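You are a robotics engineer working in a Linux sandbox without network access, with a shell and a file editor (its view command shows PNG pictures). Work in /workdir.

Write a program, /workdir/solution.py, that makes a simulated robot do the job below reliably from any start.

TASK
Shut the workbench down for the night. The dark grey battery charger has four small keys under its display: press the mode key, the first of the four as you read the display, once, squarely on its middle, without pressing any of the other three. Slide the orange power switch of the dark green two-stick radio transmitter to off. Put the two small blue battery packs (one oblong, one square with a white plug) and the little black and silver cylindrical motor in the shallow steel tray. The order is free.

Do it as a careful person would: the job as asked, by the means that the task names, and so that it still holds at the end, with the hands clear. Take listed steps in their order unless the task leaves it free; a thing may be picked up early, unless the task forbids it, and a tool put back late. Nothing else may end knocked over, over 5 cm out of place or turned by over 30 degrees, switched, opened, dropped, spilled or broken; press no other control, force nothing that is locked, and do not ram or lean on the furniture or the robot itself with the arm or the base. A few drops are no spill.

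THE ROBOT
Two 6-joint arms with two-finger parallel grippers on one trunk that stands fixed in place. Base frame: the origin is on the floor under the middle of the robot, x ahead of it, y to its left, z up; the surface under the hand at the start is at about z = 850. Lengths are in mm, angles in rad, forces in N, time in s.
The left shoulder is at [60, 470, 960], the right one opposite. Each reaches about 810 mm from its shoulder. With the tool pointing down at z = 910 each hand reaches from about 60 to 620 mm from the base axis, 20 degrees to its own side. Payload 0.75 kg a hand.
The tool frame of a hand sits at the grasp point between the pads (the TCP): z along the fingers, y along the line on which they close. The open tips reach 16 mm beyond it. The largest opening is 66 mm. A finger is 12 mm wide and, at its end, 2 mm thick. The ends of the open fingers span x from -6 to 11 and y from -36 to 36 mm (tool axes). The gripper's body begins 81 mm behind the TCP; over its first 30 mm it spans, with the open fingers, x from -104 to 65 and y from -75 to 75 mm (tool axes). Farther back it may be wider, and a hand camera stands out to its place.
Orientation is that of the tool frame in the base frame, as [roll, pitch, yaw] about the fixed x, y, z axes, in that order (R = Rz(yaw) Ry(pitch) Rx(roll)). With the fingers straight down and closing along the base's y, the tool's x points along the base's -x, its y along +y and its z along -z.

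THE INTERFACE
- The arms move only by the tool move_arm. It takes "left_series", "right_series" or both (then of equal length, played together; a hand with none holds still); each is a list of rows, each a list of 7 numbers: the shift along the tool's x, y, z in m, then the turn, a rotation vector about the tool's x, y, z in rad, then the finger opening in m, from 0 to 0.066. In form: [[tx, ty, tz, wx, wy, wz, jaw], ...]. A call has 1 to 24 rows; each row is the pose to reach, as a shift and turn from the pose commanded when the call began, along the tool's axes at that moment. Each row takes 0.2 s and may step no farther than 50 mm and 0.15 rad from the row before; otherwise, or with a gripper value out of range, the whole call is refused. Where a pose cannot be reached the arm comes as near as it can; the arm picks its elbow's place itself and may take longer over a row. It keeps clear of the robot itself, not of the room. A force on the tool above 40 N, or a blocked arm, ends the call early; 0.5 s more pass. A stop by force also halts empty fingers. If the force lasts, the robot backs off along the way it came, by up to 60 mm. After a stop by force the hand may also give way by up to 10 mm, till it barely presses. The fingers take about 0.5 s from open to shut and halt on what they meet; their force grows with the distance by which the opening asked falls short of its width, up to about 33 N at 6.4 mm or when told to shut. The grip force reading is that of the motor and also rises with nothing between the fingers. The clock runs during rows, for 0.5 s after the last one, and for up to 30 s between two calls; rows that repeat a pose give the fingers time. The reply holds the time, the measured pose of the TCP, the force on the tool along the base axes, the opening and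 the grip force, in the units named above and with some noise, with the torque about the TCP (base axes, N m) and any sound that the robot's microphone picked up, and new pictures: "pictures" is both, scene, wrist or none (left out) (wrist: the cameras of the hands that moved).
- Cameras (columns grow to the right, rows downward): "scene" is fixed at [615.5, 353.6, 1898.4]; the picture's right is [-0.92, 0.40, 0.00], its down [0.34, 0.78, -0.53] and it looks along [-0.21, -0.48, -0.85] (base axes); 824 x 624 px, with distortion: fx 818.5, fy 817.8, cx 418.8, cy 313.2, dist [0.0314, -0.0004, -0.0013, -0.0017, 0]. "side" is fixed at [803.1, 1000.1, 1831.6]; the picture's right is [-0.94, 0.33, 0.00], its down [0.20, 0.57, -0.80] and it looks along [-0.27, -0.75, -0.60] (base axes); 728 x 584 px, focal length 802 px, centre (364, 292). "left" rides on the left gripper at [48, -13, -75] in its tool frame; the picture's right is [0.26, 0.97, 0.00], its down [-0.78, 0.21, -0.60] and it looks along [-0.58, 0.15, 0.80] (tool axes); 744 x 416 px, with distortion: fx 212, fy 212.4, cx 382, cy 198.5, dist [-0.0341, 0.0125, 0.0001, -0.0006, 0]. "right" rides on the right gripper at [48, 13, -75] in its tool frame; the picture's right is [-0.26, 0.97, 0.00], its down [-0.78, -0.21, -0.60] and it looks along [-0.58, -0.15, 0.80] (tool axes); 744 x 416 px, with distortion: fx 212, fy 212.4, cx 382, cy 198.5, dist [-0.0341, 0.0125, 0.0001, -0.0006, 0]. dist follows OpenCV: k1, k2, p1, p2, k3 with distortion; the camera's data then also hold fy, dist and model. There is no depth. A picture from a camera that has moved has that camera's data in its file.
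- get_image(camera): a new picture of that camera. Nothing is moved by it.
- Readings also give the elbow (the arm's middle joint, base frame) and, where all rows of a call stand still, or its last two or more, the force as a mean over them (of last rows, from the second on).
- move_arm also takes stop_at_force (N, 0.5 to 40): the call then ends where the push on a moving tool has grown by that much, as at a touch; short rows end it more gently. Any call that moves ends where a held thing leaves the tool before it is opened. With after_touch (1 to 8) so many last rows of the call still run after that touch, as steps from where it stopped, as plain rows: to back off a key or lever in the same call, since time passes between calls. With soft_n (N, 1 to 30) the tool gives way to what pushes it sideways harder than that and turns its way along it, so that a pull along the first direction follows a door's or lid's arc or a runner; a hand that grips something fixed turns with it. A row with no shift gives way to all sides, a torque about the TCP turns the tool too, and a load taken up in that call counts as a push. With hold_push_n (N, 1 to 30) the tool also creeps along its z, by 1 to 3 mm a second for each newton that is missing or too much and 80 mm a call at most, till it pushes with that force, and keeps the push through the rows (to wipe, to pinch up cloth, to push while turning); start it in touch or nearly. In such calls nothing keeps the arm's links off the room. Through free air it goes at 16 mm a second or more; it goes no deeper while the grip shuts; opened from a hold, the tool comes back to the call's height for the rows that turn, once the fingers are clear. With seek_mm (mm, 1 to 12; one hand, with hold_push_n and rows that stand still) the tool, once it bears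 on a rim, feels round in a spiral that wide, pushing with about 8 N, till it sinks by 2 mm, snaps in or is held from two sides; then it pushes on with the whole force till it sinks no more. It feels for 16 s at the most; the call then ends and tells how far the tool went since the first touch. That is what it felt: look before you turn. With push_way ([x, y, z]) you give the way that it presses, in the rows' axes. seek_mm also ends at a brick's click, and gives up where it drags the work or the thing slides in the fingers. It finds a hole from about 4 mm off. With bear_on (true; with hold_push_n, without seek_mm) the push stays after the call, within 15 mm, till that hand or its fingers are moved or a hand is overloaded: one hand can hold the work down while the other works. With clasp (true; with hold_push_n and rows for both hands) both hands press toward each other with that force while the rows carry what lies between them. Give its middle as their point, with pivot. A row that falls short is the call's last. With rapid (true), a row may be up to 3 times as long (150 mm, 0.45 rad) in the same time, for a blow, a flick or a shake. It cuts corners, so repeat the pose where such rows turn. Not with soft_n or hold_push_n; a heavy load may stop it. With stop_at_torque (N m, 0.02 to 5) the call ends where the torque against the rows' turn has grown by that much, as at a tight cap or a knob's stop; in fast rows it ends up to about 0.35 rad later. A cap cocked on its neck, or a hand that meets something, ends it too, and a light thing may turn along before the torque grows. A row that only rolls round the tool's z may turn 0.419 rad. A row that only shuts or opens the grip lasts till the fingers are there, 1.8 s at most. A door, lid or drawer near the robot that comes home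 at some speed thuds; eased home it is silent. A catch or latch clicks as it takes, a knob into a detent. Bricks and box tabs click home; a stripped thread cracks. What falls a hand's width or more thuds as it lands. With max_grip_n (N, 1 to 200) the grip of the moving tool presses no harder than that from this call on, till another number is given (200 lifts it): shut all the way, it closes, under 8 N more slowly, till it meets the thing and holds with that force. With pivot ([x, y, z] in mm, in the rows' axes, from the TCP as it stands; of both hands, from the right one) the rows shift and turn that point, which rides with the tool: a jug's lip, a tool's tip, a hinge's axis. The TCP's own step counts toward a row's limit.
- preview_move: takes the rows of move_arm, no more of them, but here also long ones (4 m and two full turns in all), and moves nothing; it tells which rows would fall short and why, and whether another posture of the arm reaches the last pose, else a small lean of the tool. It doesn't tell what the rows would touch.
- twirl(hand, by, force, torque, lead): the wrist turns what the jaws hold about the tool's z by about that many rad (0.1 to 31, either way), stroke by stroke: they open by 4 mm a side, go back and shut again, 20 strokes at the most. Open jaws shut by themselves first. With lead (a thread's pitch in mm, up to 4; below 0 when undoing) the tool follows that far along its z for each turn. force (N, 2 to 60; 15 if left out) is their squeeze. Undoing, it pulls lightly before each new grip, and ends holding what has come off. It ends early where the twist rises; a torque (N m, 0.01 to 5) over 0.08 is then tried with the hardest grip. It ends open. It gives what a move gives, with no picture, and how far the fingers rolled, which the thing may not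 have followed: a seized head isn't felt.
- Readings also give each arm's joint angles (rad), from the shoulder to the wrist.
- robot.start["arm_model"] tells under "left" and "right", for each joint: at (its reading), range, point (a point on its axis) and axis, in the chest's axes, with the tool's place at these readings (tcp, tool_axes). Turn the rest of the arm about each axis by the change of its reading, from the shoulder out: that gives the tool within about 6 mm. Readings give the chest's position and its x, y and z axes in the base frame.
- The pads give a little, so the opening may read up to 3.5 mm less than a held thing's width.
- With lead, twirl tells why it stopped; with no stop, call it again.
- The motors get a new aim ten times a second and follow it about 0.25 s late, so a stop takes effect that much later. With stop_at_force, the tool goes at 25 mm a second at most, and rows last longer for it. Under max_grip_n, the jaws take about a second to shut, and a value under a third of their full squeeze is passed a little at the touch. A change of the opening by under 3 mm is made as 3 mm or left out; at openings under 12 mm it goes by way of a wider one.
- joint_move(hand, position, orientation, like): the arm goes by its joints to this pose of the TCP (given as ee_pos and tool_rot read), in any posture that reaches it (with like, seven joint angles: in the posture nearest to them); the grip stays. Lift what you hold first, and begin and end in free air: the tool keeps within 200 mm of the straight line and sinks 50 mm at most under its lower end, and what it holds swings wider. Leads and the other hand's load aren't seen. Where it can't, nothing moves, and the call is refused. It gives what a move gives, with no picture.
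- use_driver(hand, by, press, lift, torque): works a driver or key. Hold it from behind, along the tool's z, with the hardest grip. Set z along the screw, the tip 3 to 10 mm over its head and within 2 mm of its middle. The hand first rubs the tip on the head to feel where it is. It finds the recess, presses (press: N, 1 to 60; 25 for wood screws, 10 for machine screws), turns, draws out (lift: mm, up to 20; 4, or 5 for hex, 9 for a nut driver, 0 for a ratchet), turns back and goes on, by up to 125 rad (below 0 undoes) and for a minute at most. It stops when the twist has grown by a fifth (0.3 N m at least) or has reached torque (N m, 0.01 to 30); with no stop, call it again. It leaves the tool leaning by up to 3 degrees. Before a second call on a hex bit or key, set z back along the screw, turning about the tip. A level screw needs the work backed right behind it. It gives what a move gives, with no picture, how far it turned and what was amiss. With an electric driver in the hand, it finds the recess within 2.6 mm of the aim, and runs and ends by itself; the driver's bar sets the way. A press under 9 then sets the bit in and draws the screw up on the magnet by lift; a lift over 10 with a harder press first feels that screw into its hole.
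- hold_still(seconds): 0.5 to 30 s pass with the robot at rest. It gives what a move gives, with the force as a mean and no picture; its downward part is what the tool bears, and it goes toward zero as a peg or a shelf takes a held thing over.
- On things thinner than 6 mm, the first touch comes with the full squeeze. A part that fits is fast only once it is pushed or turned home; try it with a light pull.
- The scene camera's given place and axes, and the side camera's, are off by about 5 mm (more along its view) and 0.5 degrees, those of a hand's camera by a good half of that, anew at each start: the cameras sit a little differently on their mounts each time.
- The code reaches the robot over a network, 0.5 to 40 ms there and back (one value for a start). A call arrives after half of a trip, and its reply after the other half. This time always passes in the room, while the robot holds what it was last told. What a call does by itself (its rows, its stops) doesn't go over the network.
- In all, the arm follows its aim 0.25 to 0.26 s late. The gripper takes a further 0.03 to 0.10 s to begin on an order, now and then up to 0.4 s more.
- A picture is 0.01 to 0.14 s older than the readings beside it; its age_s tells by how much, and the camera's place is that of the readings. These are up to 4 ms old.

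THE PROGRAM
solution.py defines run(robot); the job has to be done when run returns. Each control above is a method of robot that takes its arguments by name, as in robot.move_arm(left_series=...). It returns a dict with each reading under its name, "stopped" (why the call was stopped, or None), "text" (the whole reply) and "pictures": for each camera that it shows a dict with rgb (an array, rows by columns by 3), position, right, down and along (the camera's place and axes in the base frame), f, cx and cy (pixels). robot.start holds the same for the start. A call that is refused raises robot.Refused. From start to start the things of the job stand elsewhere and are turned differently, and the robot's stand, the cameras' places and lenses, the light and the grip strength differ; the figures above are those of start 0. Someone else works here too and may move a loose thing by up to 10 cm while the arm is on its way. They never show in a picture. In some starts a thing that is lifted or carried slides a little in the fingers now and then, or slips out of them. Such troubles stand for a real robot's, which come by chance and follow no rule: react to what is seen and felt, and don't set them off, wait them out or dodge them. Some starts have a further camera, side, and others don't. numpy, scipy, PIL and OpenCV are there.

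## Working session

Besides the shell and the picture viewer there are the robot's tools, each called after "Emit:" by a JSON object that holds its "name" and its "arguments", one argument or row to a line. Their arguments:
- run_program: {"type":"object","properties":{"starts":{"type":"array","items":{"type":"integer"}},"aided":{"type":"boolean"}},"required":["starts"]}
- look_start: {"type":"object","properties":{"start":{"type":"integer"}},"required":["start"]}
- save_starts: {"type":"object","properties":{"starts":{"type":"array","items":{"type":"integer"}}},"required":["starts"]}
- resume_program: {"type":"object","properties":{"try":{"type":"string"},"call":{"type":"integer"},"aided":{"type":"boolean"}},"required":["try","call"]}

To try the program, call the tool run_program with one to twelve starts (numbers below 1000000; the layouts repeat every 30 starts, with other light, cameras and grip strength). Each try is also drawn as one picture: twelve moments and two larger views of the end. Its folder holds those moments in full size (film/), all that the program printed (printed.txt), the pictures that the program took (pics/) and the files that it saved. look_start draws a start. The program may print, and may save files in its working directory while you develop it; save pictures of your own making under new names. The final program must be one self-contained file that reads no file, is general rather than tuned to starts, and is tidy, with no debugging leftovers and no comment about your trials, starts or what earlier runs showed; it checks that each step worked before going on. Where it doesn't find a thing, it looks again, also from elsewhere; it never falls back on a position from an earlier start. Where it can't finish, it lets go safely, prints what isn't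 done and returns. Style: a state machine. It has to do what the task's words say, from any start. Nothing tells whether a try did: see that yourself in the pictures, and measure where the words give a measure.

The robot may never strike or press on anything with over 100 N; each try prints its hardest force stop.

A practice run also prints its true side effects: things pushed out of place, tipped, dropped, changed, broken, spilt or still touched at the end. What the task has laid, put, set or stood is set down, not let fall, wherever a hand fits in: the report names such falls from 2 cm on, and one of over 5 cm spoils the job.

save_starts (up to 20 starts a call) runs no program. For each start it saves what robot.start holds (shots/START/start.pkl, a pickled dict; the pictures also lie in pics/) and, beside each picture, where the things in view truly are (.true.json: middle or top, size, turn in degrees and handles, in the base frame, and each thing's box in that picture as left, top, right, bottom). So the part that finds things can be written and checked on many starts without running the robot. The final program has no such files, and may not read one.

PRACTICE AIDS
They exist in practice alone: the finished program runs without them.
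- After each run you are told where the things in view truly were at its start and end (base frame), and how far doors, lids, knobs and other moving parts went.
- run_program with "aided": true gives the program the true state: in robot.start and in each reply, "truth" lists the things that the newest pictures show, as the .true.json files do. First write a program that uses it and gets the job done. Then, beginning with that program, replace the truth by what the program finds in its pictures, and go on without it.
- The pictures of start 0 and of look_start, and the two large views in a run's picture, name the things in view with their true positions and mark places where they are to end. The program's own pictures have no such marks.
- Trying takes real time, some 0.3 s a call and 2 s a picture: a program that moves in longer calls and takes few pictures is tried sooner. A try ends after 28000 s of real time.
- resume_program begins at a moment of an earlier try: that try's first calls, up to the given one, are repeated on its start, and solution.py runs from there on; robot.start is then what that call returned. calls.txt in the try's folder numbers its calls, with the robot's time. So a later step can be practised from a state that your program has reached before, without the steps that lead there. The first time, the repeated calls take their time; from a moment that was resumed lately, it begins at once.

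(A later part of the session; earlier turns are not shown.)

```bash
cd /workdir/dev; cat p3_*.py p4_*.py
```

```text
# ---------------------------------------------------------------------------------------------- motion

# The robot leaves up to a millimetre of a move undone till the next one; a small roll to and fro makes it finish.
WIGGLE = np.array([0, 0, 0, 0, 0, 0.026])


class Stopped(Trouble):
    """The robot ended a move early."""


def crowding(gaps):
    """A cost that grows with every point that comes near something; about the worst shortfall from 25 mm."""
    return np.cbrt((short_of(25, gaps) ** 3).sum(-1))


class Friction:
    """Learns how far each joint comes to rest from its command, by posture and by the way it last turned."""

    SAG = np.array([0, 0.010, 0.005, 0, 0, 0])
    BAND = np.array([0.003, 0.018, 0.010, 0.004, 0.004, 0.005])

    def __init__(self):
        self.seen = []

    def note(self, q, way, lag):
        self.seen = self.seen[-79:] + [(q, way, lag)]

    def lag(self, q, way):
        """Reading less command, for rows of joint angles and of the ways (1 or -1) that the joints turn."""
        lag = self.SAG - self.BAND * way
        if not self.seen:
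            return lag
        old_q, old_way, old_lag = map(np.array, zip(*self.seen))
        age = np.arange(len(old_q), 0, -1.0)
        all_q, all_way, all_age = np.r_[old_q, q], np.r_[old_way, way], np.r_[age, np.zeros(len(q))]
        apart = (((all_q[:, None] - old_q) * [0.5, 1, 1, 1, 0.7, 0.4]) ** 2).sum(-1)
        alike = 1 + 0.5 * np.exp(-apart) + 0.08 * np.exp(-10 * apart - np.abs(all_age[:, None] - age) / 3)
        for j in range(6):
            used = np.flatnonzero(old_way[:, j])
            kernel = alike[:, used] * (1 + all_way[:, j, None] * old_way[used, j])
            surprise = old_lag[used, j] - self.SAG[j] + self.BAND[j] * old_way[used, j]
            lag[:, j] += kernel[len(old_q):] @ np.linalg.solve(kernel[used] + 0.05 * np.eye(len(used)), surprise)
        return lag


class Arm:
    """One arm, moved in calibrated joint angles with the joints' friction allowed for."""

    def __init__(self, robot, side, room):
        self.robot, self.side, self.room = robot, side, room
        self.chain = Chain(robot.start["arm_model"][side], np.round(robot.start["chest position"]))
        self.friction = Friction()
        self.error, self.way, self.clicks = np.zeros(12), np.zeros(6), 0
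        self.take(robot.start)
        self.sent, self.jaw = self.read, self.opening
        R, tcp = self.chain.forward(self.read)
        camera = robot.start["pictures"][side]
        self.seat_axes = R.T @ squared_up([camera[k] for k in ("right", "down", "along")])
        self.seat = R.T @ (np.array(camera["position"]) - tcp)

    def take(self, reply):
        self.reply, self.opening = reply, reply[self.side + "_opening"]
        self.clicks += str(reply.get("heard")).count("click")
        R = Rotation.from_euler("xyz", reply[self.side + "_tool_rot"]).as_matrix()
        self.read = self.chain.inverse(R, np.array(reply[self.side + "_ee_pos"]))

    @property
    def q(self):
        return self.read + self.error[:6]

    def point(self, on_tool):
        R, tcp = self.chain.forward(self.q)
        return tcp + R @ on_tool

    def camera_pose(self, angles, error):
        R, tcp = self.chain.forward(angles + error[:6])
        return R @ cv2.Rodrigues(error[6:9])[0] @ self.seat_axes, tcp + R @ (self.seat + error[9:])

    def posture(self, R, tcp):
        """Joint angles for poses of the tool; NaN where the arm would be strained."""
        q = self.chain.inverse(R, tcp)
        read = q - self.error[:6]
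        good = ((read > self.chain.low + 0.07) & (read < self.chain.high - 0.07)).all(-1)
        good &= (read[..., 2] > 0.36) & (read[..., 2] < 2.5) & (np.abs(read[..., 3]) < 1.5) & (read[..., 4] > 0.22)
        return np.where(good[..., None], q, np.nan)

    def gaps(self, q, points, ignore=None):
        """How far the given points of the hand, and points of the forearm, are from the bench and what is on it."""
        elbow, wrist, R, tcp = self.chain.links(q)
        hand = points @ flipped(R) + tcp[..., None, :]
        forearm = elbow[..., None, :] + np.linspace(0, 1, 21)[:, None] * (wrist - elbow)[..., None, :]
        return np.concatenate([np.minimum(self.room.distance(hand, ignore), hand[..., 2] - BENCH_Z),
                               self.room.distance(forearm) - 26], axis=-1)

    def clearance(self, q, points, ignore=None):
        return self.gaps(q, points, ignore).min(-1)

    def anchor(self):
        """Gives the arm an absolute command that holds it where it is, for the rows that follow to start from."""
        self.sent = self.read - self.friction.lag(self.q[None], np.zeros((1, 6)))[0] * [0, 1, 0, 0, 0, 0]
        R, tcp = self.chain.forward(self.sent)
        self.take(self.robot.joint_move(hand=self.side, position=tcp.tolist(),
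                                        orientation=Rotation.from_matrix(R).as_euler("xyz").tolist(),
                                        like=list(map(float, self.reply[self.side + "_joint angles"]))))

    def strides(self, path, pace):
        """The length of each step of a path, in rows."""
        R, tcp = self.chain.forward(path)
        turned = Rotation.from_matrix(flipped(R[:-1]) @ R[1:]).magnitude()
        return np.maximum(np.linalg.norm(np.diff(tcp, axis=0), axis=1) / pace, turned / 0.145)

    def send(self, commands, **options):
        """Plays commanded joint angles, one row each."""
        commands = np.vstack([self.sent, commands])
        while (long := np.flatnonzero(self.strides(commands, 48) > 1)).size:
            commands = np.insert(commands, long + 1, (commands[long] + commands[long + 1]) / 2, axis=0)
        pictures = options.pop("pictures", "none")
        for first in range(1, len(commands), 24):
            batch = commands[first:first + 24]
            (R0, tcp0), (R, tcp) = self.chain.forward(self.sent), self.chain.forward(batch)
            rows = np.c_[(tcp - tcp0) @ R0 / 1000, Rotation.from_matrix(R0.T @ R).as_rotvec(),
                         np.full(len(batch), min(self.jaw, OPEN) / 1000)]
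            self.take(self.robot.move_arm(**{self.side + "_series": rows.tolist()}, **options,
                                          pictures=pictures if first + 24 >= len(commands) else "none"))
            self.sent = batch[-1]
            if self.reply["stopped"]:
                why = self.reply["stopped"]
                self.anchor()
                raise Stopped(why)

    def commands(self, path, pace):
        """Rows for a close-spaced path of joint angles, at most pace mm apart, and the way each joint turns last."""
        path = np.vstack([self.q, path])
        length = np.r_[0, np.cumsum(self.strides(path, pace) + 1e-9)]
        speed = np.ones(int(length[-1] * 1.04) + 2)
        speed[0], speed[-1] = 0.6, 0.35
        marks = np.r_[0, np.cumsum(speed)] / speed.sum() * length[-1]
        rows = np.stack([np.interp(marks, length, joint) for joint in path.T], 1)
        way = np.zeros_like(rows)
        for k, step in enumerate(np.diff(rows, axis=0)):
            way[k + 1] = np.where(np.abs(step) > 1e-4, np.sign(step), way[k])
        way = way[1:] * (np.ptp(rows, axis=0) > 0.001)
        return np.where(way == 0, self.sent, rows[1:] - self.error[:6] - self.friction.lag(rows[1:], way)), way[-1]

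    def follow(self, path, pace=40.0, free=True, **options):
        """Moves along a path; a move that ends in free air teaches the friction model."""
        commands, way = self.commands(path, pace)
        self.way = np.where(way == 0, self.way, way)
        self.send(np.vstack([commands, commands[-1] + WIGGLE * free, commands[-1]]), **options)
        if free:
            self.friction.note(self.q, way, self.read - self.sent)

    def travel(self, goal, **options):
        """Goes to a posture by the least crowded of some paths that rise and swing aside at either end."""
        points = hand_points(max(self.jaw, self.opening))

        def leg(start, end):
            path = np.linspace(start, end, int(np.abs((end - start) * [1, 1, 0.7, 0.3, 0.3, 0.2]).max() / 0.015) + 2)[1:]
            return path, (crowding(self.gaps(path, points)) ** 3).sum() + 3 * len(path)

        detours = np.array([(0, 0), (0, 0.12), (0, 0.28), (0, 0.45), (0.1, 0.15), (-0.1, 0.15), (0.16, 0.3), (-0.16, 0.3)])
        detours = np.pad(detours * [1, -1], ((0, 0), (0, 4)))
        outs, ins = [leg(self.q, self.q + by) for by in detours], [leg(goal + by, goal) for by in detours]
        best, lowest = None, np.inf
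        for a, b in sorted(np.ndindex(len(outs), len(ins)), key=lambda pair: outs[pair[0]][1] + ins[pair[1]][1]):
            if outs[a][1] + ins[b][1] < lowest:
                legs = outs[a], leg(self.q + detours[a], goal + detours[b]), ins[b]
                if (cost := sum(part[1] for part in legs)) < lowest:
                    best, lowest = np.vstack([part[0] for part in legs]), cost
        self.follow(best, pace=40 if self.clearance(best, points).min() > 20 else 20, **options)

    def straight(self, R, tcp):
        """The path on which the TCP goes straight to a place while the tool turns evenly to the given axes."""
        R0, start = self.chain.forward(self.q)
        share = np.linspace(0, 1, 25)[1:, None]
        axes = R0 @ Rotation.from_rotvec(share * Rotation.from_matrix(R0.T @ R).as_rotvec()).as_matrix()
        path = self.chain.inverse(axes, start + share * (tcp - start))
        if np.isnan(path).any() or np.abs(np.diff(path, axis=0)).max() > 0.5:
            raise Trouble("a straight move is out of reach")
        return path

    def line(self, R, tcp, pace, **options):
        self.follow(self.straight(R, tcp), pace, **options)

    def home_in(self, R, tcp, tolerance, pace=10.0, tries=3, **options):
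        """Goes straight to a pose, and corrects till the fingertips are within the tolerance."""
        for _ in range(tries):
            self.line(R, tcp, pace, **options)
            miss = np.linalg.norm(self.point(PAD) - tcp - R @ PAD)
            if miss < tolerance:
                break
        return miss

    def nudge(self, R, on_tool, place):
        """A small step of a point of the tool to a place. It is exact, since none of the large joints turns back."""
        point, large = self.point(on_tool), np.arange(6) < 3
        twist = Rotation.from_matrix(R @ self.chain.forward(self.q)[0].T).as_rotvec()
        step = lsq_linear(np.c_[self.chain.levers(self.q, point), 30 * self.chain.joint_axes(self.q)[0]].T,
                          np.r_[place - point, 30 * twist], method="bvls",
                          bounds=(np.where(large & (self.way > 0), 0, -1), np.where(large & (self.way < 0), 0, 1))).x
        way = np.where(np.abs(step) > 0.002, np.sign(step), self.way)
        command = self.sent + step + 0.6 * Friction.BAND * (way - self.way)
        self.way = way
        self.send([command + WIGGLE, command - WIGGLE, command])

    def sink(self, depth, pace):
        """Lowers the command straight down. The arm's softness makes a light push of what lies beyond a touch."""
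        R, tcp = self.chain.forward(self.sent)
        commands = self.chain.inverse(R, tcp - np.linspace(0, depth, max(round(depth / pace), 1) + 1)[1:, None] * UP)
        if np.isnan(commands).any():
            raise Trouble("the stroke is out of reach")
        self.send(commands)

    def lift(self, shoulder, elbow, rows=1):
        """Raises the hand by turning the commands of these two joints alone."""
        self.send(self.sent - np.linspace(0, 1, rows + 1)[1:, None] * [0, shoulder, elbow, 0, 0, 0])

    def draw_back(self, distance):
        """Takes the hand away from what it was at: along the fingers, upward or in between, as there is room."""
        R, tcp = self.chain.forward(self.q)
        goals = self.chain.inverse(R, tcp + distance * unit(np.linspace(-R[:, 2], UP, 5)))
        paths = [np.linspace(self.q, goal, 12)[1:] for goal in (*goals, self.q - [0, distance / 600, 0, 0, 0, 0])
                 if not np.isnan(goal).any()]
        self.follow(min(paths, key=lambda path: crowding(self.gaps(path, hand_points(self.opening))).sum()), 12)

    def shift(self, by, pace=20.0, **options):
        R, tcp = self.chain.forward(self.q)
        self.line(R, tcp + by, pace, **options)

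    def grip(self, opening, **options):
        self.jaw = opening
        self.send(np.tile(self.sent, (4, 1)), **options)

    def view(self):
        """The picture that came with the last move, or else a new one."""
        pictures = self.reply.get("pictures") or {}
        if self.side not in pictures:
            pictures = self.robot.get_image(camera=self.side)["pictures"]
        return View(self, pictures[self.side])


# ---------------------------------------------------------------------------------------------- finding things

def disc(middle, radius):
    angle = np.linspace(0, 2 * np.pi, 24, endpoint=False)
    return np.array(middle, float) + radius * np.c_[np.cos(angle), np.sin(angle), 0 * angle]


def roller(start, end, radius):
    """A cylinder that lies along x."""
    return np.vstack([disc((0, 0, x), radius) for x in (start, end)])[:, ::-1]


@dataclass
class Fit:
    """Where a stencil fits best, and how well (1 at best)."""
    position: np.ndarray
    yaw: float
    score: float

    def to_base(self, points):
        return self.position + np.asarray(points, float) @ turn(2, self.yaw).T

    def to_own(self, points):
        return (points - self.position) @ turn(2, self.yaw)


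def stencil(patches, yaw, eye, cell, half):
    """Convex patches, each painted 1, 0 or -1, as an eye sees them on the level plane through their origin."""
    picture = np.zeros((2 * half + 1,) * 2, np.float32)
    for corners, value in patches:
        points = corners @ turn(2, yaw).T
        flat = (eye + (points - eye) * (eye[2] / (eye[2] - points[:, 2:])))[:, :2] / cell + half
        cv2.fillConvexPoly(picture, cv2.convexHull(np.rint(flat * 16).astype(np.int32)), float(value), shift=4)
    return picture / np.where(picture > 0, max((picture > 0).sum(), 1), max((picture < 0).sum(), 1)).astype(np.float32)


def match(views, layers, middle, reach, cell, yaws, allowed=None):
    """Slides and turns a stencil over the level plane round middle; all its layers have to agree with their cues.

    Over a wide reach the stencil is drawn as from straight above, over a short one as each view sees it.
    The score is that of the part in sight.
    """
    half = int(1.35 * max(np.linalg.norm(c, axis=1).max() for _, patches in layers for c, _ in patches) / cell)
    cues = sorted({cue for cue, _ in layers})
    steps = [np.arange(-n, n + 1) * cell for n in (np.ones(2) * reach / cell).astype(int) + half]
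    plane = middle + np.stack([*np.meshgrid(*steps), np.zeros((len(steps[1]), len(steps[0])))], -1)
    inner = np.s_[half:-half, half:-half]
    evidence, weights = [], 0
    for view in views:
        at = view.project(plane)
        weight = sample(view.clear, at) * view.sharpness(plane)
        weights, flat = weights + weight, np.array([sample(view.cues()[cue], at) for cue in cues]) * weight
        if np.max(reach) <= 40:
            evidence.append((view.position - middle, flat))
        else:
            evidence = [(1e6 * UP, flat + sum(earlier for _, earlier in evidence))]
    evidence = [(eye, dict(zip(cues, np.float32(flat / (weights + 0.005))))) for eye, flat in evidence]
    usable = True if allowed is None else allowed(plane[inner])
    best = Fit(middle, 0.0, 0.0)
    for yaw in yaws:
        score = usable * np.prod([np.maximum(sum(
            cv2.matchTemplate(flat[cue], stencil(patches, yaw, eye, cell, half), cv2.TM_CCORR)
            for eye, flat in evidence), 0) for cue, patches in layers], axis=0) ** (1 / len(layers))
        at = np.unravel_index(score.argmax(), score.shape)
        if score[at] > best.score:
            best, (row, column) = Fit(plane[inner][at], yaw, float(score[at])), at
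    if best.score:
        used = sum(np.abs(stencil(patches, best.yaw, evidence[0][0], cell, half)) for _, patches in layers)
        seen = (weights / (weights + 0.005))[row:row + 2 * half + 1, column:column + 2 * half + 1]
        best.score /= max(np.average(seen, weights=used), 0.4)
    return best


@dataclass
class Shape:
    """A thing's looks and the boxes that it fills, round a point at the given height over the bench."""
    height: float
    layers: list
    least: float
    boxes: tuple = ()
    grips: tuple = ()
    from_afar: list = None
    cell: float = 0.5
    step: float = deg(15)
    width: float = 16

    def search(self, views, middle, reach, allowed=None):
        """The likeliest place in a wide area."""
        return match(views, self.from_afar or self.layers, np.r_[middle[:2], BENCH_Z + self.height], reach, 1.5,
                     np.arange(0, 2 * np.pi, self.step), allowed)

    def pick(self, views, middle, reach):
        """The best of the four likeliest places in a wide area."""
        rough = []
        for _ in range(4):
            rough.append(self.search(views, middle, reach, lambda at: away_from(at, [f.position for f in rough], 50)))
        return max((self.settle(views, fit, True) for fit in rough), key=lambda fit: fit.score)

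    def settle(self, views, fit, any_way=False, allowed=None):
        """The exact place near a rough one, from the views that show it largest."""
        views = sorted(views, key=lambda view: -view.sharpness(fit.position) * view.sees(fit.position)[0])[:8]
        yaws = np.arange(0, 2 * np.pi, self.step) if any_way else fit.yaw + self.step * np.arange(-2, 3)
        fit = match(views, self.layers, fit.position, max(14, 26 * self.cell), 2 * self.cell, yaws, allowed)
        return match(views, self.layers, fit.position, 4, self.cell, fit.yaw + self.step * np.linspace(-0.8, 0.8, 13),
                     allowed)


def outline(middle, size, band=4):
    return [(block(middle, np.add(size, (2 * band, 2 * band, 0))), -1), (block(middle, size), 1)]


def on_panel(u, v, rise=0.0):
    """Points of the charger's sloping panel: u along the keys and v up the slope from the mode key's middle."""
    u, v, rise = np.broadcast_arrays(u, v, rise)
    return np.stack([v, -u, rise], -1) @ turn(1, -PANEL_SLOPE).T


def panel_patch(left, right, low, high):
    return on_panel([left, right, right, left], [low, low, high, high])


def key_square(number, half):
    return panel_patch(KEY_PITCH * number - half, KEY_PITCH * number + half, -half, half)


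def key_frames(*numbers):
    """The lines printed round the charger's keys: red for the mode key, green for the last one."""
    return [(key_square(n, half), value) for half, value in ((10.4, -1), (8.4, 1), (7.1, -1), (5, 0)) for n in numbers]


PANEL_SLOPE, KEY_PITCH, KEY_RISE = deg(25.7), 18.1, 2.7
CHARGER = Shape(
    32.5, [("red print", key_frames(0)), ("green print", key_frames(3)), ("print", key_frames(0, 1, 2, 3))], 0.06,
    from_afar=[("red print", [(panel_patch(-18, 45, -10, 18), -1), (key_square(0, 8.5), 1)]),
               ("green print", [(panel_patch(9, 72, -10, 18), -1), (key_square(3, 8.5), 1)]),
               ("print", [(panel_patch(-22, 76, -12, 18), -1), (panel_patch(-9, 63, -13, 18), 1)]),
               ("print", [(panel_patch(-22, 76, 22, 46), -1), (panel_patch(-6, 61, 29, 42), 1)]),
               ("grey", [(panel_patch(-30, 80, -12, 24), 1)]),
               ("ground", [(block((-42, -27, -30), (16, 100, 0)), 1), (block((42, -27, 0), (112, 116, 0)), -1)])],
    cell=0.25, step=deg(6))

CHARGER_SURFACE = np.vstack([box_surface((42, -27, -20), (126, 126, 24), 4), box_surface((80, -27, 8), (50, 126, 32), 4),
                             on_panel(*combinations(np.arange(-36, 90, 4), np.arange(-20, 62, 4)))])


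def car_parts(grow):
    """The model car's wheels, chassis and front bumper, each made larger all round."""
    wheel = roller(-11 - grow, 11 + grow, 29 + grow)[:, [1, 0, 2]]
    parts = [*(wheel + hub for hub in CAR_HUBS), *(block(at, np.add(size, 2 * grow)) for at, size in CAR_BOXES[:2])]
    return [part @ CAR_ROLL.T for part in parts]


# The car stands askew on a post. Its boxes are the chassis, the bumpers, the battery, and its strap and plugs.
CAR_ROLL, CAR_HUBS = turn(0, deg(15)), np.stack(combinations([-74, 74], [-53, 53], [0]), 1)
CAR_BOXES = [((4, 4, 14), (235, 50, 30)), ((-118, 3, 10), (14, 84, 20)), ((126, 4, 14), (10, 84, 20)),
             ((23, 8, 36), (36, 50, 24)), ((25, 70, 35), (30, 64, 6)), ((1, 55, 21), (8, 22, 8)),
             ((25, 37, -13), (12, 12, 30))]
CAR_OUTLINE = "ground", [(part, value) for grow, value in ((12, 1), (0, -1)) for part in car_parts(grow)]
CAR = Shape(102, [CAR_OUTLINE, ("blue", outline((-80, -6, 22), (20, 26, 12), 10))], 0.25, from_afar=[CAR_OUTLINE],
            cell=1.0, step=deg(6))
WHEEL = np.array([(x, y, z) for x, y, z in zip(*combinations(range(-28, 29, 4), range(-9, 10, 3), range(-28, 29, 4)))
                  if np.hypot(x, z) < 28.5])
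CAR_SURFACE = np.vstack([np.vstack([*(WHEEL + hub for hub in CAR_HUBS), *(box_surface(*box, 4) for box in CAR_BOXES)])
                         @ CAR_ROLL.T, box_surface((2, 11, -49), (16, 16, 100), 4),
                         box_surface((2, 11, -94), (70, 70, 10), 4)])

# The transmitter's origin lies midway between its sticks; the switch slides along x, and is off far from them.
SWITCH_ON, SWITCH_OFF, KNOB_SIZE = -28.5, -38.5, np.array([9.0, 12.0, 7.0])
KNOB = Shape(42, [("orange", outline((0, 0, 0), KNOB_SIZE, 3))], 0.5, cell=0.25)
TRANSMITTER_FACE = [
    *(("pale", [(disc((0, y, 0), radius), value) for radius, value in ((33, -1), (28, 1), (22, -1), (12, 0))])
      for y in (-46.5, 46.5)),
    ("orange", outline((-33, 0, 3), (20, 12, 0), 14))]
TRANSMITTER = Shape(
    38.5, TRANSMITTER_FACE, 0.3,
    boxes=(((-18, 0, -19), (150, 172, 38)), ((70, 0, -15), (32, 96, 20)),
           ((0, -46.5, 18), (12, 12, 36)), ((0, 46.5, 18), (12, 12, 36))),
    from_afar=[*TRANSMITTER_FACE,
               ("ground", [(block((-18, 0, 0), (190, 210, 0)), 1), (block((-18, 0, 0), (146, 168, 0)), -1)])],
    step=deg(6))

TRAY_INSIDE, TRAY_FLOOR, TRAY_RIM = np.array([121.0, 76.0]), 2.0, 20.0
TRAY = Shape(
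    10, [("steel", [(block((0, 0, 0), (140, 96, 20)), -1),
                    (np.vstack([block((0, 0, 10), (128, 84, 0)), block((0, 0, -10), (123, 78, 0))]), 1),
                    (block((0, 0, 0), (100, 56, 0)), 0)])], 0.6,
    boxes=(*(((x, 0, 0), (4, 84, 20)) for x in (-62.5, 62.5)), *(((0, y, 0), (129, 4, 20)) for y in (-40, 40))),
    cell=0.75, step=deg(6))


def motor_ring(x):
    return "red", [(block((x - 2, 0, 6.5), (13, 9, 0)), -1), (block((x, 0, 6.5), (5, 9, 0)), 0),
                   (block((x, 0, 6.5), (2, 9, 0)), 1)]


# A grip is the direction in which the fingers close, the least and the greatest width there, and a cost.
ITEMS = {
    "square pack": Shape(
        5.5, [("blue", outline((0, 0, 0), (29.5, 20.5, 11)))], 0.45,
        boxes=(((0, 0, 0), (30, 21, 11)), ((0, 0, 2), (18, 41, 6))),
        grips=((0, 29.5, 30, 0), (np.pi / 2, 20, 41, 30)), width=21),
    "oblong pack": Shape(
        5, [("blue", [*outline((1.2, 0, 0), (35.5, 23, 10)), (block((4, 0, 5), (25, 19, 0)), 0),
                      (block((-17.5, 0, 0), (3, 18, 8)), 0)])], 0.45,
        boxes=(((0, 0, 0), (38, 23, 10)),),
        grips=((np.pi / 2, 23, 23, 0), (0, 38, 38, 8)), width=22),
    "motor": Shape(
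        7.5, [("metal", [(roller(-15, 15, 11.5), -1), (roller(-10.5, 10.5, 7.5), 1), (block((5.5, 0, 4), (4.5, 15, 6)), 0)]),
              ("metal", [(block((17, 0, 0), (7, 14, 0)), -1), (roller(13, 21, 2.5), 0), (roller(13, 20, 1), 1)]),
              motor_ring(5.5)], 0.4,
        boxes=(((0, 0, 0), (21, 15, 15)), ((15, 0, 0), (10, 3, 3))),
        grips=((np.pi / 2, 14, 16, 0), (0, 20, 41, 40)),
        from_afar=[("metal", [(roller(-14.5, 14.5, 11.5), -1), (roller(-10.5, 10.5, 7.5), 1)]),
                   ("ground", [(roller(-22, 22, 17), 1), (roller(-13.5, 13.5, 10), 0)])]),
}
# On the tray's steel, the motor stands out by its red ring alone.
IN_TRAY = {**ITEMS, "motor": Shape(
    9.5, [motor_ring(0), ("steel", [(block((0, 0, 3), (16, 24, 0)), 1), (block((0, 0, 5), (6, 16, 0)), 0)])], 0.42,
    boxes=(((0, 0, 0), (32, 16, 15)),))}


def spot(shapes, views, middle, reach, allowed, doubt=1.0, known=()):
    """Finds those of the named shapes that lie in an area, each at a place of its own, besides the known ones."""
    found = dict(known)
    sought = {name: shape for name, shape in shapes.items() if name not in found}

    def find(shape):
        def vacant(places):
            return allowed(places) & away_from(places, [fit.position for fit in found.values()], shape.width)
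        return shape.settle(views, shape.search(views, middle, reach, vacant), True, vacant)

    while sought:
        fits = {name: find(shape) for name, shape in sought.items()}
        name = max(fits, key=lambda n: fits[n].score)
        if fits[name].score >= doubt * sought.pop(name).least:
            found[name] = fits[name]
    return found
```

```bash
cd /workdir/dev; cat p5_*.py
```

```text
# ---------------------------------------------------------------------------------------------- planning

HOVER, CARRY = 50.0, TRAY_RIM + 10
# The hand comes and goes this high over the key, since a stop by force lets it sink.
KEY_HEADROOM = 16.0
# Stages on the way to the key, in mm back along the fingers.
KEY_SIGHTS, KEY_CREEP = (50, 22), (10, 2)


def strain(q):
    """A cost for nearly stretched elbows, where friction shows as a large force."""
    return 40 * (short_of(0.8, q[..., 2]) + short_of(0.55, q[..., 2]))


def reachable(*postures):
    return np.flatnonzero(~np.isnan(sum(postures)).any(-1))


def plan_look(arm, point, distance, way):
    """The cheapest safe posture from which the hand camera sees a point along a certain way, and its cost."""
    heading, lean, roll, farther = combinations(deg(np.arange(-90, 91, 18)), deg(np.arange(0, 61, 12)),
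                                                deg(np.arange(-180, 180, 20)), [1, 1.25, 1.6])
    R = tool_frame(heading, lean, roll)
    sight = R @ unit(PAD + [12, 0, 0] - arm.seat)
    q = arm.posture(R, point - R @ arm.seat - (distance * farther)[:, None] * sight)
    k = reachable(q)
    if not k.size:
        return None, np.inf
    gap = arm.clearance(q[k], hand_points(OPEN)[::2])
    ray = point - sight[k, None] * np.arange(60, 200, 10)[:, None]
    hidden = np.minimum(short_of(8, arm.room.distance(ray)), 12).sum(1)
    cost = (angle_between(sight[k], way) + 40 * (farther[k] - 1) + 0.25 * hidden + 0.5 * strain(q[k])
            + 4 * np.abs(q[k] - arm.q).max(1) + 2 * short_of(35, gap) + np.where(gap < 18, np.inf, 0))
    return q[k[cost.argmin()]], cost.min()


@dataclass
class Grasp:
    """A pose in which the fingers stand on either side of an item; load and middle are the item in tool axes."""
    arm: Arm
    name: str
    R: np.ndarray
    tcp: np.ndarray
    widths: tuple
    opening: float
    load: np.ndarray
    middle: np.ndarray
    cost: float


def plan_grasps(arm, name, fit):
    """The ways in which an arm can take an item, the best first."""
    shape, grasps = ITEMS[name], []
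    surface = fit.to_base(np.vstack([box_surface(*box, pitch=7) for box in shape.boxes]))
    flip, lean, tilt = combinations([0, np.pi], deg(np.arange(-36, 37, 6)), deg([-10, -5, 0, 5, 10]))
    for (direction, least, most, dislike), spare in ((grip, spare) for grip in shape.grips for spare in (16, 8)):
        R = turn(2, fit.yaw + direction + flip - np.pi / 2) @ turn(0, tilt) @ turn(1, np.pi - lean)
        tips, tcp = tip_points(most + spare), fit.position - R @ PAD
        lowest = (tips @ flipped(R))[..., 2].min(1) + tcp[:, 2]
        tcp = tcp + R[..., 2] * ((fit.position[2] - shape.height + 1.5 - lowest) / R[:, 2, 2])[:, None]
        stages = [arm.posture(R, tcp + by) for by in (0, -HOVER * R[..., 2], CARRY * UP)]
        k = reachable(*stages)
        if not k.size:
            continue
        body = np.min([arm.clearance(q[k], hand_points(most + spare, -25), name) for q in stages], axis=0)
        fingers = arm.room.distance(tips @ flipped(R[k]) + tcp[k, None], name).min(1)
        uneven = most * np.sin(np.abs(tilt[k]))
        cost = (dislike + (16 - spare) + 0.3 * np.degrees(np.abs(lean[k])) + 4 * uneven + 2 * uneven ** 2
                + 2 * short_of(20, body) + 6 * short_of(4, fingers) + strain(stages[2][k])
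                + 3 * np.abs(stages[1][k] - arm.q).max(1))
        grasps += [Grasp(arm, name, R[i], tcp[i], (least, most), most + spare, (surface - tcp[i]) @ R[i],
                         (fit.position - tcp[i]) @ R[i], c) for i, c in zip(k[body > 0], cost[body > 0])]
    return sorted(grasps, key=lambda grasp: grasp.cost)


@dataclass
class Delivery:
    """The path that carries an item to above a free place in the tray, and the pose in which it is let go."""
    path: np.ndarray
    R: np.ndarray
    tcp: np.ndarray
    cost: float


def plan_delivery(grasp, R0, tcp0, tray, last):
    """From a pose at carrying height to the best place in the tray, with the item kept level; None if there is none.

    The middle of the tray is kept free for the last item.
    """
    arm, room = grasp.arm, grasp.arm.room
    spin, u, v = combinations(deg(np.arange(-180, 181, 15)), np.arange(-45, 46, 5.0), np.arange(-24, 25, 6.0))
    R = turn(2, spin) @ R0
    place = tray.to_base(np.c_[u, v, 0 * u])
    tcp = place - R @ grasp.middle
    tcp[:, 2] = grasp.tcp[2] + TRAY_FLOOR
    down, above = arm.posture(R, tcp), arm.posture(R, tcp + CARRY * UP)
    k = reachable(down, above)
    if not k.size:
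        return None
    load, tips = (points @ flipped(R[k]) + tcp[k, None] for points in (grasp.load, tip_points(grasp.widths[1] + 6)[::2]))
    margin = np.minimum(room.distance(load[:, ::2], grasp.name).min(1), room.distance(tips, grasp.name).min(1) + 2)
    aside = np.linalg.norm((load - tray.position)[..., :2], axis=-1).min(1)
    cost = (6 * short_of(6, margin) + 0.3 * short_of(12, margin) + 0.8 * short_of(0 if last else 28, aside)
            + 1.5 * np.abs(spin[k]) + strain(above[k]))
    for i, c in sorted(zip(k[margin > 1], cost[margin > 1]), key=lambda pair: pair[1])[:60:2]:
        body = arm.clearance(down[i], hand_points(grasp.opening, -25), grasp.name)
        path = plan_carry(grasp, R0, tcp0, spin[i], tcp[i] + (CARRY - TRAY_FLOOR) * UP) if body > 8 else None
        if path is not None:
            return Delivery(path, R[i], tcp[i], c)
    return None


def plan_carry(grasp, R0, tcp0, spin, tcp1):
    """A level path for a held item: straight if that is clear, else round or, at last, over what is in the way."""
    arm = grasp.arm
    share = np.linspace(0, 1, 30)[:, None]
    R = turn(2, share[:, 0] * spin) @ R0
    start, end = tcp0 + R0 @ grasp.middle, tcp1 + R[-1] @ grasp.middle
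    aside = np.cross(UP, unit(end - start + [1e-6, 0, 0]))
    for swerve, rise in ((0, 0), (35, 0), (-35, 0), (70, 0), (-70, 0), (110, 0), (-110, 0), (0, 18)):
        bow = np.sin(np.pi * share) ** 0.7 * (swerve * aside + rise * UP)
        path = arm.posture(R, start + share * (end - start) + bow - R @ grasp.middle)
        if np.isnan(path).any() or np.abs(np.diff(path, axis=0)).max() > 0.6:
            continue
        gaps = np.minimum(arm.clearance(path, hand_points(grasp.widths[1], -25), grasp.name) - 7,
                          arm.clearance(path, np.vstack([grasp.load, tip_points(grasp.widths[1])]), grasp.name))
        if gaps.min() > min(7, gaps[0] - 1):
            return path
    return None


def plan_fetch(arms, name, fit, tray, last):
    """The grasp that makes taking an item and setting it in the tray easiest; None if there is none."""
    best, lowest = None, np.inf
    for arm in arms:
        failed = set()
        for grasp in plan_grasps(arm, name, fit)[:80]:
            slant = tuple(np.round(grasp.R[2], 2))
            if grasp.cost >= lowest or slant in failed:
                continue
            delivery = plan_delivery(grasp, grasp.R, grasp.tcp + CARRY * UP, tray, last)
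            if delivery is None:
                failed.add(slant)
            elif grasp.cost + delivery.cost < lowest:
                best, lowest = grasp, grasp.cost + delivery.cost
                if delivery.cost < 18:
                    break
    return best


def plan_slide(arm, radio, knob):
    """Tool axes, and the places of the TCP before and after the closed fingertips have pushed the switch off."""
    lean, tilt, flip = combinations(deg(np.arange(-12, 25, 4)), deg(np.arange(-24, 25, 4)), [0, np.pi])
    R = turn(2, radio.yaw) @ turn(0, tilt) @ tool_frame(0, lean, flip)
    edge = np.where(flip[:, None] == 0, [9.0, 0, TIP], [-2.0, 0, TIP])
    start, end = (radio.to_base([x + KNOB_SIZE[0] / 2, knob[1], 0]) + 4 * UP - np.einsum("nij,nj->ni", R, edge)
                  for x in (knob[0] + 6, SWITCH_OFF))
    stages = [arm.posture(R, tcp) for tcp in (start, end, start + HOVER * UP)]
    k = reachable(*stages)
    if not k.size:
        return None, np.inf
    body = np.min([arm.clearance(q[k], hand_points(0, -20)) for q in stages], axis=0)
    cost = np.degrees(np.abs(lean[k]) + 0.6 * np.abs(tilt[k])) + 4 * flip[k] + 3 * short_of(18, body) + strain(stages[2][k])
    i = k[cost.argmin()]
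    return (R[i], start[i], end[i]), cost.min()


def key_normal(panel):
    return panel.to_base(on_panel(0, 0, 1)) - panel.position


def key_middle(panel):
    return panel.to_base(on_panel(0, 0, KEY_RISE))


def press_corner(R, panel):
    """The point of the closed fingertips that meets the key first."""
    return PAD - np.clip(8 * flipped(R) @ key_normal(panel), -1, 1) * [4.5, 1, 0]


def press_place(R, panel, back=0.0, up=KEY_HEADROOM):
    """The place of the TCP at a stage on the way to the middle of the mode key."""
    corner = np.einsum("...ij,...j->...i", R, press_corner(R, panel) + [0, 0, back])
    return key_middle(panel) + up * UP - corner


def plan_press(arm, panel):
    """Tool axes that meet the key as squarely as reach and surroundings allow; None if there are none.

    The hand leans, and it bounces least on the key if it does so along the line on which the fingers close.
    """
    normal, best, lowest = key_normal(panel), None, np.inf
    next_key = panel.to_base(on_panel(KEY_PITCH - 5.8, np.linspace(-5, 5, 5), KEY_RISE))
    for heading in panel.yaw + deg(np.arange(-60, 61, 3)):
        R = tool_frame(heading, *combinations(deg(np.arange(20, 69, 2)), deg(np.arange(-180, 180, 10))))
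        R = R[np.abs(R[..., 0] @ normal) > 0.15]
        pressed = press_place(R, panel, up=0)
        stages = [arm.posture(R, tcp) for tcp in (*(press_place(R, panel, back) for back in (0, *KEY_SIGHTS)), pressed)]
        k = reachable(*stages)
        if not k.size:
            continue
        R, gaps = R[k], np.min([arm.gaps(q[k], hand_points(0, -40)) for q in stages], axis=0)
        tips = tip_points(0) @ flipped(R) + pressed[k, None]
        beside = np.linalg.norm(tips[:, :, None] - next_key, axis=-1).min((1, 2))
        cost = (0.5 * angle_between(R[..., 2], -normal) + 60 * short_of(0.52, np.abs(R[..., 1] @ normal))
                + crowding(gaps) + 4 * short_of(12, gaps.min(1)) + 2 * short_of(8, beside) + 2 * strain(stages[0][k])
                + np.where(gaps.min(1) > 4, 0, np.inf))
        if cost.min() < lowest:
            best, lowest = R[cost.argmin()], cost.min()
    return best
```

Emit:
{"name": "run_program", "arguments": {
  "starts": [23,24,28,29]
}}

```text
start 23: the program ran to its end; ended at 297 s after 92 calls; force stops 0; side effects: none; picture: runs/050_start23/film.png
truly, at the start (base frame, mm): charger mode key middle [809.0, -312.0, 883.0], slid to -0.0 (shut 0.0, open 1.0); radio power switch middle [390.0, 130.0, 892.0], slid to 10.0 (shut 0.0, open 10.0); flat battery pack middle [301.0, -251.0, 856.0], turned 25.0 degrees; steel parts tray top [404.0, -100.0, 852.0], turned -90.0 degrees; small battery pack middle [320.0, -60.0, 855.0], turned 166.0 degrees; brushless motor middle [432.0, -285.0, 858.0], turned -80.0 degrees; charger minus key middle [811.0, -330.0, 883.0], slid to -0.0 (shut 0.0, open 1.0); charger plus key middle [814.0, -348.0, 883.0], slid to -0.0 (shut 0.0, open 1.0); charger start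 key middle [816.0, -365.0, 883.0], slid to -0.0 (shut 0.0, open 1.0); steering stick middle [418.0, 84.0, 913.0], turned to 0.0 degrees (shut 0.0, open 25.0); throttle stick middle [418.0, 176.0, 913.0], turned to -0.0 degrees (shut 0.0, open 25.0); radio transmitter middle [418.0, 130.0, 869.0], turned -90.0 degrees; steel parts tray middle [404.0, -100.0, 860.0], turned -90.0 degrees; front right wheel middle [631.0, -380.0, 966.0], turned to -0.0 degrees (shut 0.0, open 360.0); cleaning brush middle [564.0, 200.0, 867.0], turned -10.0 degrees; front left wheel middle [631.0, -482.0, 938.0], turned to -0.0 degrees (shut 0.0, open 360.0)
truly, at the end (base frame, mm): charger mode key middle [809.0, -312.0, 883.0], slid to -0.0 (shut 0.0, open 1.0); radio power switch middle [377.0, 131.0, 892.0], slid to -0.0 (shut 0.0, open 10.0); flat battery pack middle [408.0, -66.0, 858.0], turned 39.0 degrees; steel parts tray top [404.0, -100.0, 852.0], turned -90.0 degrees; small battery pack middle [397.0, -128.0, 857.0], turned 166.0 degrees; brushless motor middle [388.0, -93.0, 860.0], turned -97.0 degrees; charger minus key middle [811.0, -330.0, 883.0], slid to -0.0 (shut 0.0, open 1.0); charger plus key middle [814.0, -348.0, 883.0], slid to -0.0 (shut 0.0, open 1.0); charger start key middle [816.0, -365.0, 883.0], slid to -0.0 (shut 0.0, open 1.0); front left wheel middle [631.0, -482.0, 938.0], turned to -0.0 degrees (shut 0.0, open 360.0)
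truly, parts that move: charger mode key slides from 0 (shut) to 1 (open) mm: -0 at the start, -0 to 1.2 on the way, -0 at the end; radio power switch slides from 0 (shut) to 10 (open) mm: 10 at the start, -0 to 10 on the way, -0 at the end; charger minus key slides from 0 (shut) to 1 (open) mm: -0 at the start, -0 to -0 on the way, -0 at the end; charger plus key slides from 0 (shut) to 1 (open) mm: -0 at the start, -0 to -0 on the way, -0 at the end; charger start key slides from 0 (shut) to 1 (open) mm: -0 at the start, -0 to -0 on the way, -0 at the end; steering stick turns from 0 (shut) to 25 (open) degrees: 0 at the start, 0 to 0 on the way, -0 at the end; throttle stick turns from 0 (shut) to 25 (open) degrees: -0 at the start, -0 to -0 on the way, 0 at the end; front right wheel turns from 0 (shut) to 360 (open) degrees: -0 at the start, -0 to -0 on the way, -0 at the end
[57] in tray obl 0.87 squ 0.79 mot 0.61
[58] knob [-28.2   0.2   3.5] 0.889
[68] slide [-1.6  1.2 -2.6]
[71] knob [-38.    0.2   3.5] 0.877
[74] panel 0.23 [ 807.  -315.5  882.5] 8 0.23
[76] panel [ 810.3 -315.5  880.3] 8 0.28 158
[77] panel [ 810.3 -315.5  880.3] 8 0.34 132
[84] aim [2.5 1.2] [ 31.9 -27.5  47.1 -95.2  52.9 -80.8] [ 33.8 -54.6 -76.7]
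[85] heard: click
[85] press 1 [ 1.4  1.7 -0.1]
[86] left [21.8  7. ]
[90] in tray obl 0.85 squ 0.79 mot 0.61
[92] The workbench is shut down.
[92] cpu 85

start 24: the program ran to its end; ended at 298 s after 95 calls; force stops 2, the hardest at 40 N; side effects: none; picture: runs/050_start24/film.png
truly, at the start (base frame, mm): charger mode key middle [759.0, -262.0, 883.0], slid to -0.0 (shut 0.0, open 1.0); radio power switch middle [406.0, 118.0, 892.0], slid to 10.0 (shut 0.0, open 10.0); flat battery pack middle [330.0, -182.0, 856.0], turned -130.0 degrees; steel parts tray top [420.0, -112.0, 852.0], turned -90.0 degrees; small battery pack middle [332.0, -31.0, 855.0], turned 18.0 degrees; brushless motor middle [453.0, -248.0, 858.0], turned -65.0 degrees; charger minus key middle [761.0, -280.0, 883.0], slid to -0.0 (shut 0.0, open 1.0); charger plus key middle [764.0, -298.0, 883.0], slid to -0.0 (shut 0.0, open 1.0); charger start key middle [766.0, -315.0, 883.0], slid to -0.0 (shut 0.0, open 1.0); steering stick middle [434.0, 72.0, 913.0], turned to 0.0 degrees (shut 0.0, open 25.0); throttle stick middle [434.0, 164.0, 913.0], turned to -0.0 degrees (shut 0.0, open 25.0); radio transmitter middle [434.0, 118.0, 869.0], turned -90.0 degrees; steel parts tray middle [420.0, -112.0, 860.0], turned -90.0 degrees; front right wheel middle [581.0, -330.0, 966.0], turned to -0.0 degrees (shut 0.0, open 360.0); right steering knuckle middle [581.0, -340.0, 963.0], turned to 0.0 degrees (shut 0.0, open 28.0); steering tie rod middle [566.0, -382.0, 957.0], turned to -0.0 degrees (shut 0.0, open 30.0)
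truly, at the end (base frame, mm): charger mode key middle [757.0, -262.0, 883.0], slid to -0.0 (shut 0.0, open 1.0); radio power switch middle [393.0, 118.0, 892.0], slid to -0.0 (shut 0.0, open 10.0); flat battery pack middle [418.0, -146.0, 858.0], turned -130.0 degrees; steel parts tray top [420.0, -112.0, 852.0], turned -90.0 degrees; small battery pack middle [414.0, -81.0, 857.0], turned 18.0 degrees; brushless motor middle [432.0, -112.0, 860.0], turned -63.0 degrees; charger minus key middle [760.0, -280.0, 883.0], slid to -0.0 (shut 0.0, open 1.0); charger plus key middle [763.0, -298.0, 883.0], slid to -0.0 (shut 0.0, open 1.0); charger start key middle [765.0, -315.0, 883.0], slid to -0.0 (shut 0.0, open 1.0); front left wheel middle [581.0, -432.0, 938.0], turned to -0.0 degrees (shut 0.0, open 360.0); steering tie rod middle [566.0, -382.0, 957.0], turned to -0.0 degrees (shut 0.0, open 30.0); left steering knuckle middle [581.0, -422.0, 941.0], turned to 0.0 degrees (shut 0.0, open 28.0); steering servo arm middle [573.0, -384.0, 962.0], turned to 0.0 degrees (shut 0.0, open 30.0); charge lead socket middle [594.0, -534.0, 857.0], turned 53.0 degrees
truly, parts that move: charger mode key slides from 0 (shut) to 1 (open) mm: -0 at the start, -0 to 1.2 on the way, -0 at the end; radio power switch slides from 0 (shut) to 10 (open) mm: 10 at the start, -0 to 10 on the way, -0 at the end; charger minus key slides from 0 (shut) to 1 (open) mm: -0 at the start, -0 to -0 on the way, -0 at the end; charger plus key slides from 0 (shut) to 1 (open) mm: -0 at the start, -0 to -0 on the way, -0 at the end; charger start key slides from 0 (shut) to 1 (open) mm: -0 at the start, -0 to -0 on the way, -0 at the end; steering stick turns from 0 (shut) to 25 (open) degrees: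 0 at the start, 0 to 0 on the way, 0 at the end; throttle stick turns from 0 (shut) to 25 (open) degrees: -0 at the start, -0 to -0 on the way, -0 at the end; front right wheel turns from 0 (shut) to 360 (open) degrees: -0 at the start, -0 to -0 on the way, -0 at the end
[59] in tray obl 0.89 squ 0.82 mot 0.65
[60] knob [-28.3  -0.1   3.5] 0.825
[70] slide [-1.6  1.2 -4.4]
[73] knob [-38.    0.3   3.5] 0.881
[75] panel 0.28 [ 761.  -254.2  882.5] 10 0.09
[78] panel [ 762.9 -254.1  880.5] 9 0.24 163
[79] panel [ 763.4 -253.8  880.5] 9 0.29 140
[84] aim [5.5 0.2] [  45.4  -36.9   63.  -108.6   64.9  -40.4] [ 25.2 -56.9 -78.2]
[85] heard: click
[85] press 1 [ 1.3 -0.9 -0.5]
[86] left [7.5 5.1]
[89] STOP stopped in row 3 (right hand): the force on the tool passed its limit at 40 N (the readings are from after the stop); the commanded pose is now the measured one
[90] key: stopped in row 3 (right hand): the force on the tool passed its limit at 40 N (the readings are from after the stop); the commanded pose is now the measured one
[91] STOP stopped in row 3 (right hand): the force on the tool passed its limit at 40 N (the readings are from after the stop); the commanded pose is now the measured one
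[92] key: stopped in row 3 (right hand): the force on the tool passed its limit at 40 N (the readings are from after the stop); the commanded pose is now the measured one
[95] The workbench is shut down.
[95] cpu 84

start 28: the program ran to its end; ended at 305 s after 90 calls; force stops 0; side effects: none; picture: runs/050_start28/film.png
truly, at the start (base frame, mm): charger mode key middle [758.0, -262.0, 883.0], slid to -0.0 (shut 0.0, open 1.0); radio power switch middle [406.0, 107.0, 892.0], slid to 10.0 (shut 0.0, open 10.0); flat battery pack middle [331.0, -290.0, 856.0], turned -27.0 degrees; steel parts tray top [420.0, -123.0, 852.0], turned -90.0 degrees; small battery pack middle [286.0, 79.0, 855.0], turned 88.0 degrees; brushless motor middle [309.0, -196.0, 858.0], turned 119.0 degrees; charger minus key middle [761.0, -280.0, 883.0], slid to -0.0 (shut 0.0, open 1.0); charger plus key middle [764.0, -298.0, 883.0], slid to -0.0 (shut 0.0, open 1.0); charger start key middle [766.0, -316.0, 883.0], slid to -0.0 (shut 0.0, open 1.0); steering stick middle [434.0, 61.0, 913.0], turned to 0.0 degrees (shut 0.0, open 25.0); throttle stick middle [434.0, 153.0, 913.0], turned to -0.0 degrees (shut 0.0, open 25.0); radio transmitter middle [434.0, 107.0, 869.0], turned -90.0 degrees; steel parts tray middle [420.0, -123.0, 860.0], turned -90.0 degrees; cleaning brush middle [580.0, 177.0, 867.0], turned -10.0 degrees
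truly, at the end (base frame, mm): charger mode key middle [758.0, -262.0, 883.0], slid to -0.0 (shut 0.0, open 1.0); radio power switch middle [393.0, 107.0, 892.0], slid to -0.0 (shut 0.0, open 10.0); flat battery pack middle [430.0, -150.0, 858.0], turned -41.0 degrees; steel parts tray top [420.0, -123.0, 852.0], turned -90.0 degrees; small battery pack middle [416.0, -87.0, 857.0], turned 16.0 degrees; brushless motor middle [415.0, -117.0, 860.0], turned 105.0 degrees; charger minus key middle [761.0, -280.0, 883.0], slid to -0.0 (shut 0.0, open 1.0); charger plus key middle [764.0, -298.0, 883.0], slid to -0.0 (shut 0.0, open 1.0); charger start key middle [766.0, -316.0, 883.0], slid to -0.0 (shut 0.0, open 1.0); front left wheel middle [581.0, -432.0, 938.0], turned to -0.0 degrees (shut 0.0, open 360.0); charge lead socket middle [594.0, -534.0, 857.0], turned 49.0 degrees; motor lead middle [592.0, -487.0, 856.0], turned -90.0 degrees
truly, parts that move: charger mode key slides from 0 (shut) to 1 (open) mm: -0 at the start, -0 to 1.2 on the way, -0 at the end; radio power switch slides from 0 (shut) to 10 (open) mm: 10 at the start, -0 to 10 on the way, -0 at the end; charger minus key slides from 0 (shut) to 1 (open) mm: -0 at the start, -0 to -0 on the way, -0 at the end; charger plus key slides from 0 (shut) to 1 (open) mm: -0 at the start, -0 to -0 on the way, -0 at the end; charger start key slides from 0 (shut) to 1 (open) mm: -0 at the start, -0 to -0 on the way, -0 at the end; steering stick turns from 0 (shut) to 25 (open) degrees: 0 at the start, 0 to 0 on the way, 0 at the end; throttle stick turns from 0 (shut) to 25 (open) degrees: -0 at the start, -0 to -0 on the way, 0 at the end; front left wheel turns from 0 (shut) to 360 (open) degrees: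 -0 at the start, -0 to -0 on the way, -0 at the end
[56] in tray obl 0.85 squ 0.80 mot 0.66
[57] knob [-28.2   0.    3.5] 0.844
[69] slide [-1.9  1.  -4.5]
[72] knob [-38.    0.2   3.5] 0.853
[74] panel 0.22 [ 763.8 -261.8  882.5] 5 0.09
[77] panel [ 762.7 -261.7  881.7] 9 0.21 151
[78] panel [ 763.4 -261.7  881.7] 9 0.21 127
[83] aim [8.2 0.3] [  46.5  -36.6   67.  -132.2   65.    70.2] [-31.7 -62.7 -71.1]
[84] heard: click
[84] press 1 [ 1.5  0.1 -1.5]
[85] left [14.1  6.8]
[89] in tray obl 0.86 squ 0.80 mot 0.65
[90] The workbench is shut down.
[90] cpu 87

start 29: the program ran to its end; ended at 296 s after 91 calls; force stops 0; side effects: none; picture: runs/050_start29/film.png
truly, at the start (base frame, mm): charger mode key middle [759.0, -212.0, 883.0], slid to -0.0 (shut 0.0, open 1.0); radio power switch middle [406.0, 47.0, 892.0], slid to 10.0 (shut 0.0, open 10.0); flat battery pack middle [291.0, -100.0, 856.0], turned 66.0 degrees; steel parts tray top [420.0, -183.0, 852.0], turned -90.0 degrees; small battery pack middle [253.0, -220.0, 855.0], turned 172.0 degrees; brushless motor middle [519.0, -255.0, 858.0], turned 39.0 degrees; charger minus key middle [761.0, -230.0, 883.0], slid to -0.0 (shut 0.0, open 1.0); charger plus key middle [764.0, -248.0, 883.0], slid to -0.0 (shut 0.0, open 1.0); charger start key middle [766.0, -265.0, 883.0], slid to -0.0 (shut 0.0, open 1.0); steel parts tray middle [420.0, -183.0, 860.0], turned -90.0 degrees; steering stick middle [434.0, 1.0, 913.0], turned to 0.0 degrees (shut 0.0, open 25.0); front right wheel middle [581.0, -280.0, 966.0], turned to -0.0 degrees (shut 0.0, open 360.0); pickup body shell middle [689.0, 455.0, 888.0], turned -90.0 degrees; radio transmitter middle [434.0, 47.0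, 869.0], turned -90.0 degrees; front left wheel middle [581.0, -382.0, 938.0], turned to -0.0 degrees (shut 0.0, open 360.0); throttle stick middle [434.0, 93.0, 913.0], turned to -0.0 degrees (shut 0.0, open 25.0)
truly, at the end (base frame, mm): charger mode key middle [759.0, -212.0, 883.0], slid to -0.0 (shut 0.0, open 1.0); radio power switch middle [393.0, 47.0, 892.0], slid to -0.0 (shut 0.0, open 10.0); flat battery pack middle [411.0, -209.0, 858.0], turned 52.0 degrees; steel parts tray top [420.0, -183.0, 852.0], turned -90.0 degrees; small battery pack middle [426.0, -153.0, 857.0], turned 171.0 degrees; brushless motor middle [438.0, -189.0, 860.0], turned 39.0 degrees; charger minus key middle [761.0, -230.0, 883.0], slid to -0.0 (shut 0.0, open 1.0); charger plus key middle [764.0, -248.0, 883.0], slid to -0.0 (shut 0.0, open 1.0); charger start key middle [766.0, -265.0, 883.0], slid to -0.0 (shut 0.0, open 1.0); front left wheel middle [581.0, -382.0, 938.0], turned to -0.0 degrees (shut 0.0, open 360.0); charge lead socket middle [594.0, -484.0, 857.0], turned 49.0 degrees
truly, parts that move: charger mode key slides from 0 (shut) to 1 (open) mm: -0 at the start, -0 to 1.2 on the way, -0 at the end; radio power switch slides from 0 (shut) to 10 (open) mm: 10 at the start, -0 to 10 on the way, -0 at the end; charger minus key slides from 0 (shut) to 1 (open) mm: -0 at the start, -0 to -0 on the way, -0 at the end; charger plus key slides from 0 (shut) to 1 (open) mm: -0 at the start, -0 to -0 on the way, -0 at the end; charger start key slides from 0 (shut) to 1 (open) mm: -0 at the start, -0 to -0 on the way, -0 at the end; steering stick turns from 0 (shut) to 25 (open) degrees: 0 at the start, 0 to 0 on the way, 0 at the end; front right wheel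 turns from 0 (shut) to 360 (open) degrees: -0 at the start, -0 to -0 on the way, -0 at the end; front left wheel turns from 0 (shut) to 360 (open) degrees: -0 at the start, -0 to -0 on the way, -0 at the end
[56] in tray obl 0.89 squ 0.80 mot 0.62
[57] knob [-28.8   0.5   3.5] 0.878
[69] slide [-1.7  1.5 -4.2]
[72] knob [-38.    0.    3.5] 0.919
[75] panel 0.25 [ 763.8 -214.   882.5] 5 0.09
[77] panel [ 764.4 -214.7  881.5] 8 0.30 155
[78] panel [ 764.5 -214.7  881. ] 7 0.34 130
[84] aim [3.4 0.6] [ 50.6 -27.1  44.1 -99.5  71.5 -52.1] [ 23.1 -57.  -78.9]
[85] heard: click, click
[85] press 2 [ 0.5 -0.3  0.2]
[86] left [12.9  3. ]
[90] in tray obl 0.88 squ 0.80 mot 0.63
[91] The workbench is shut down.
[91] cpu 86
```

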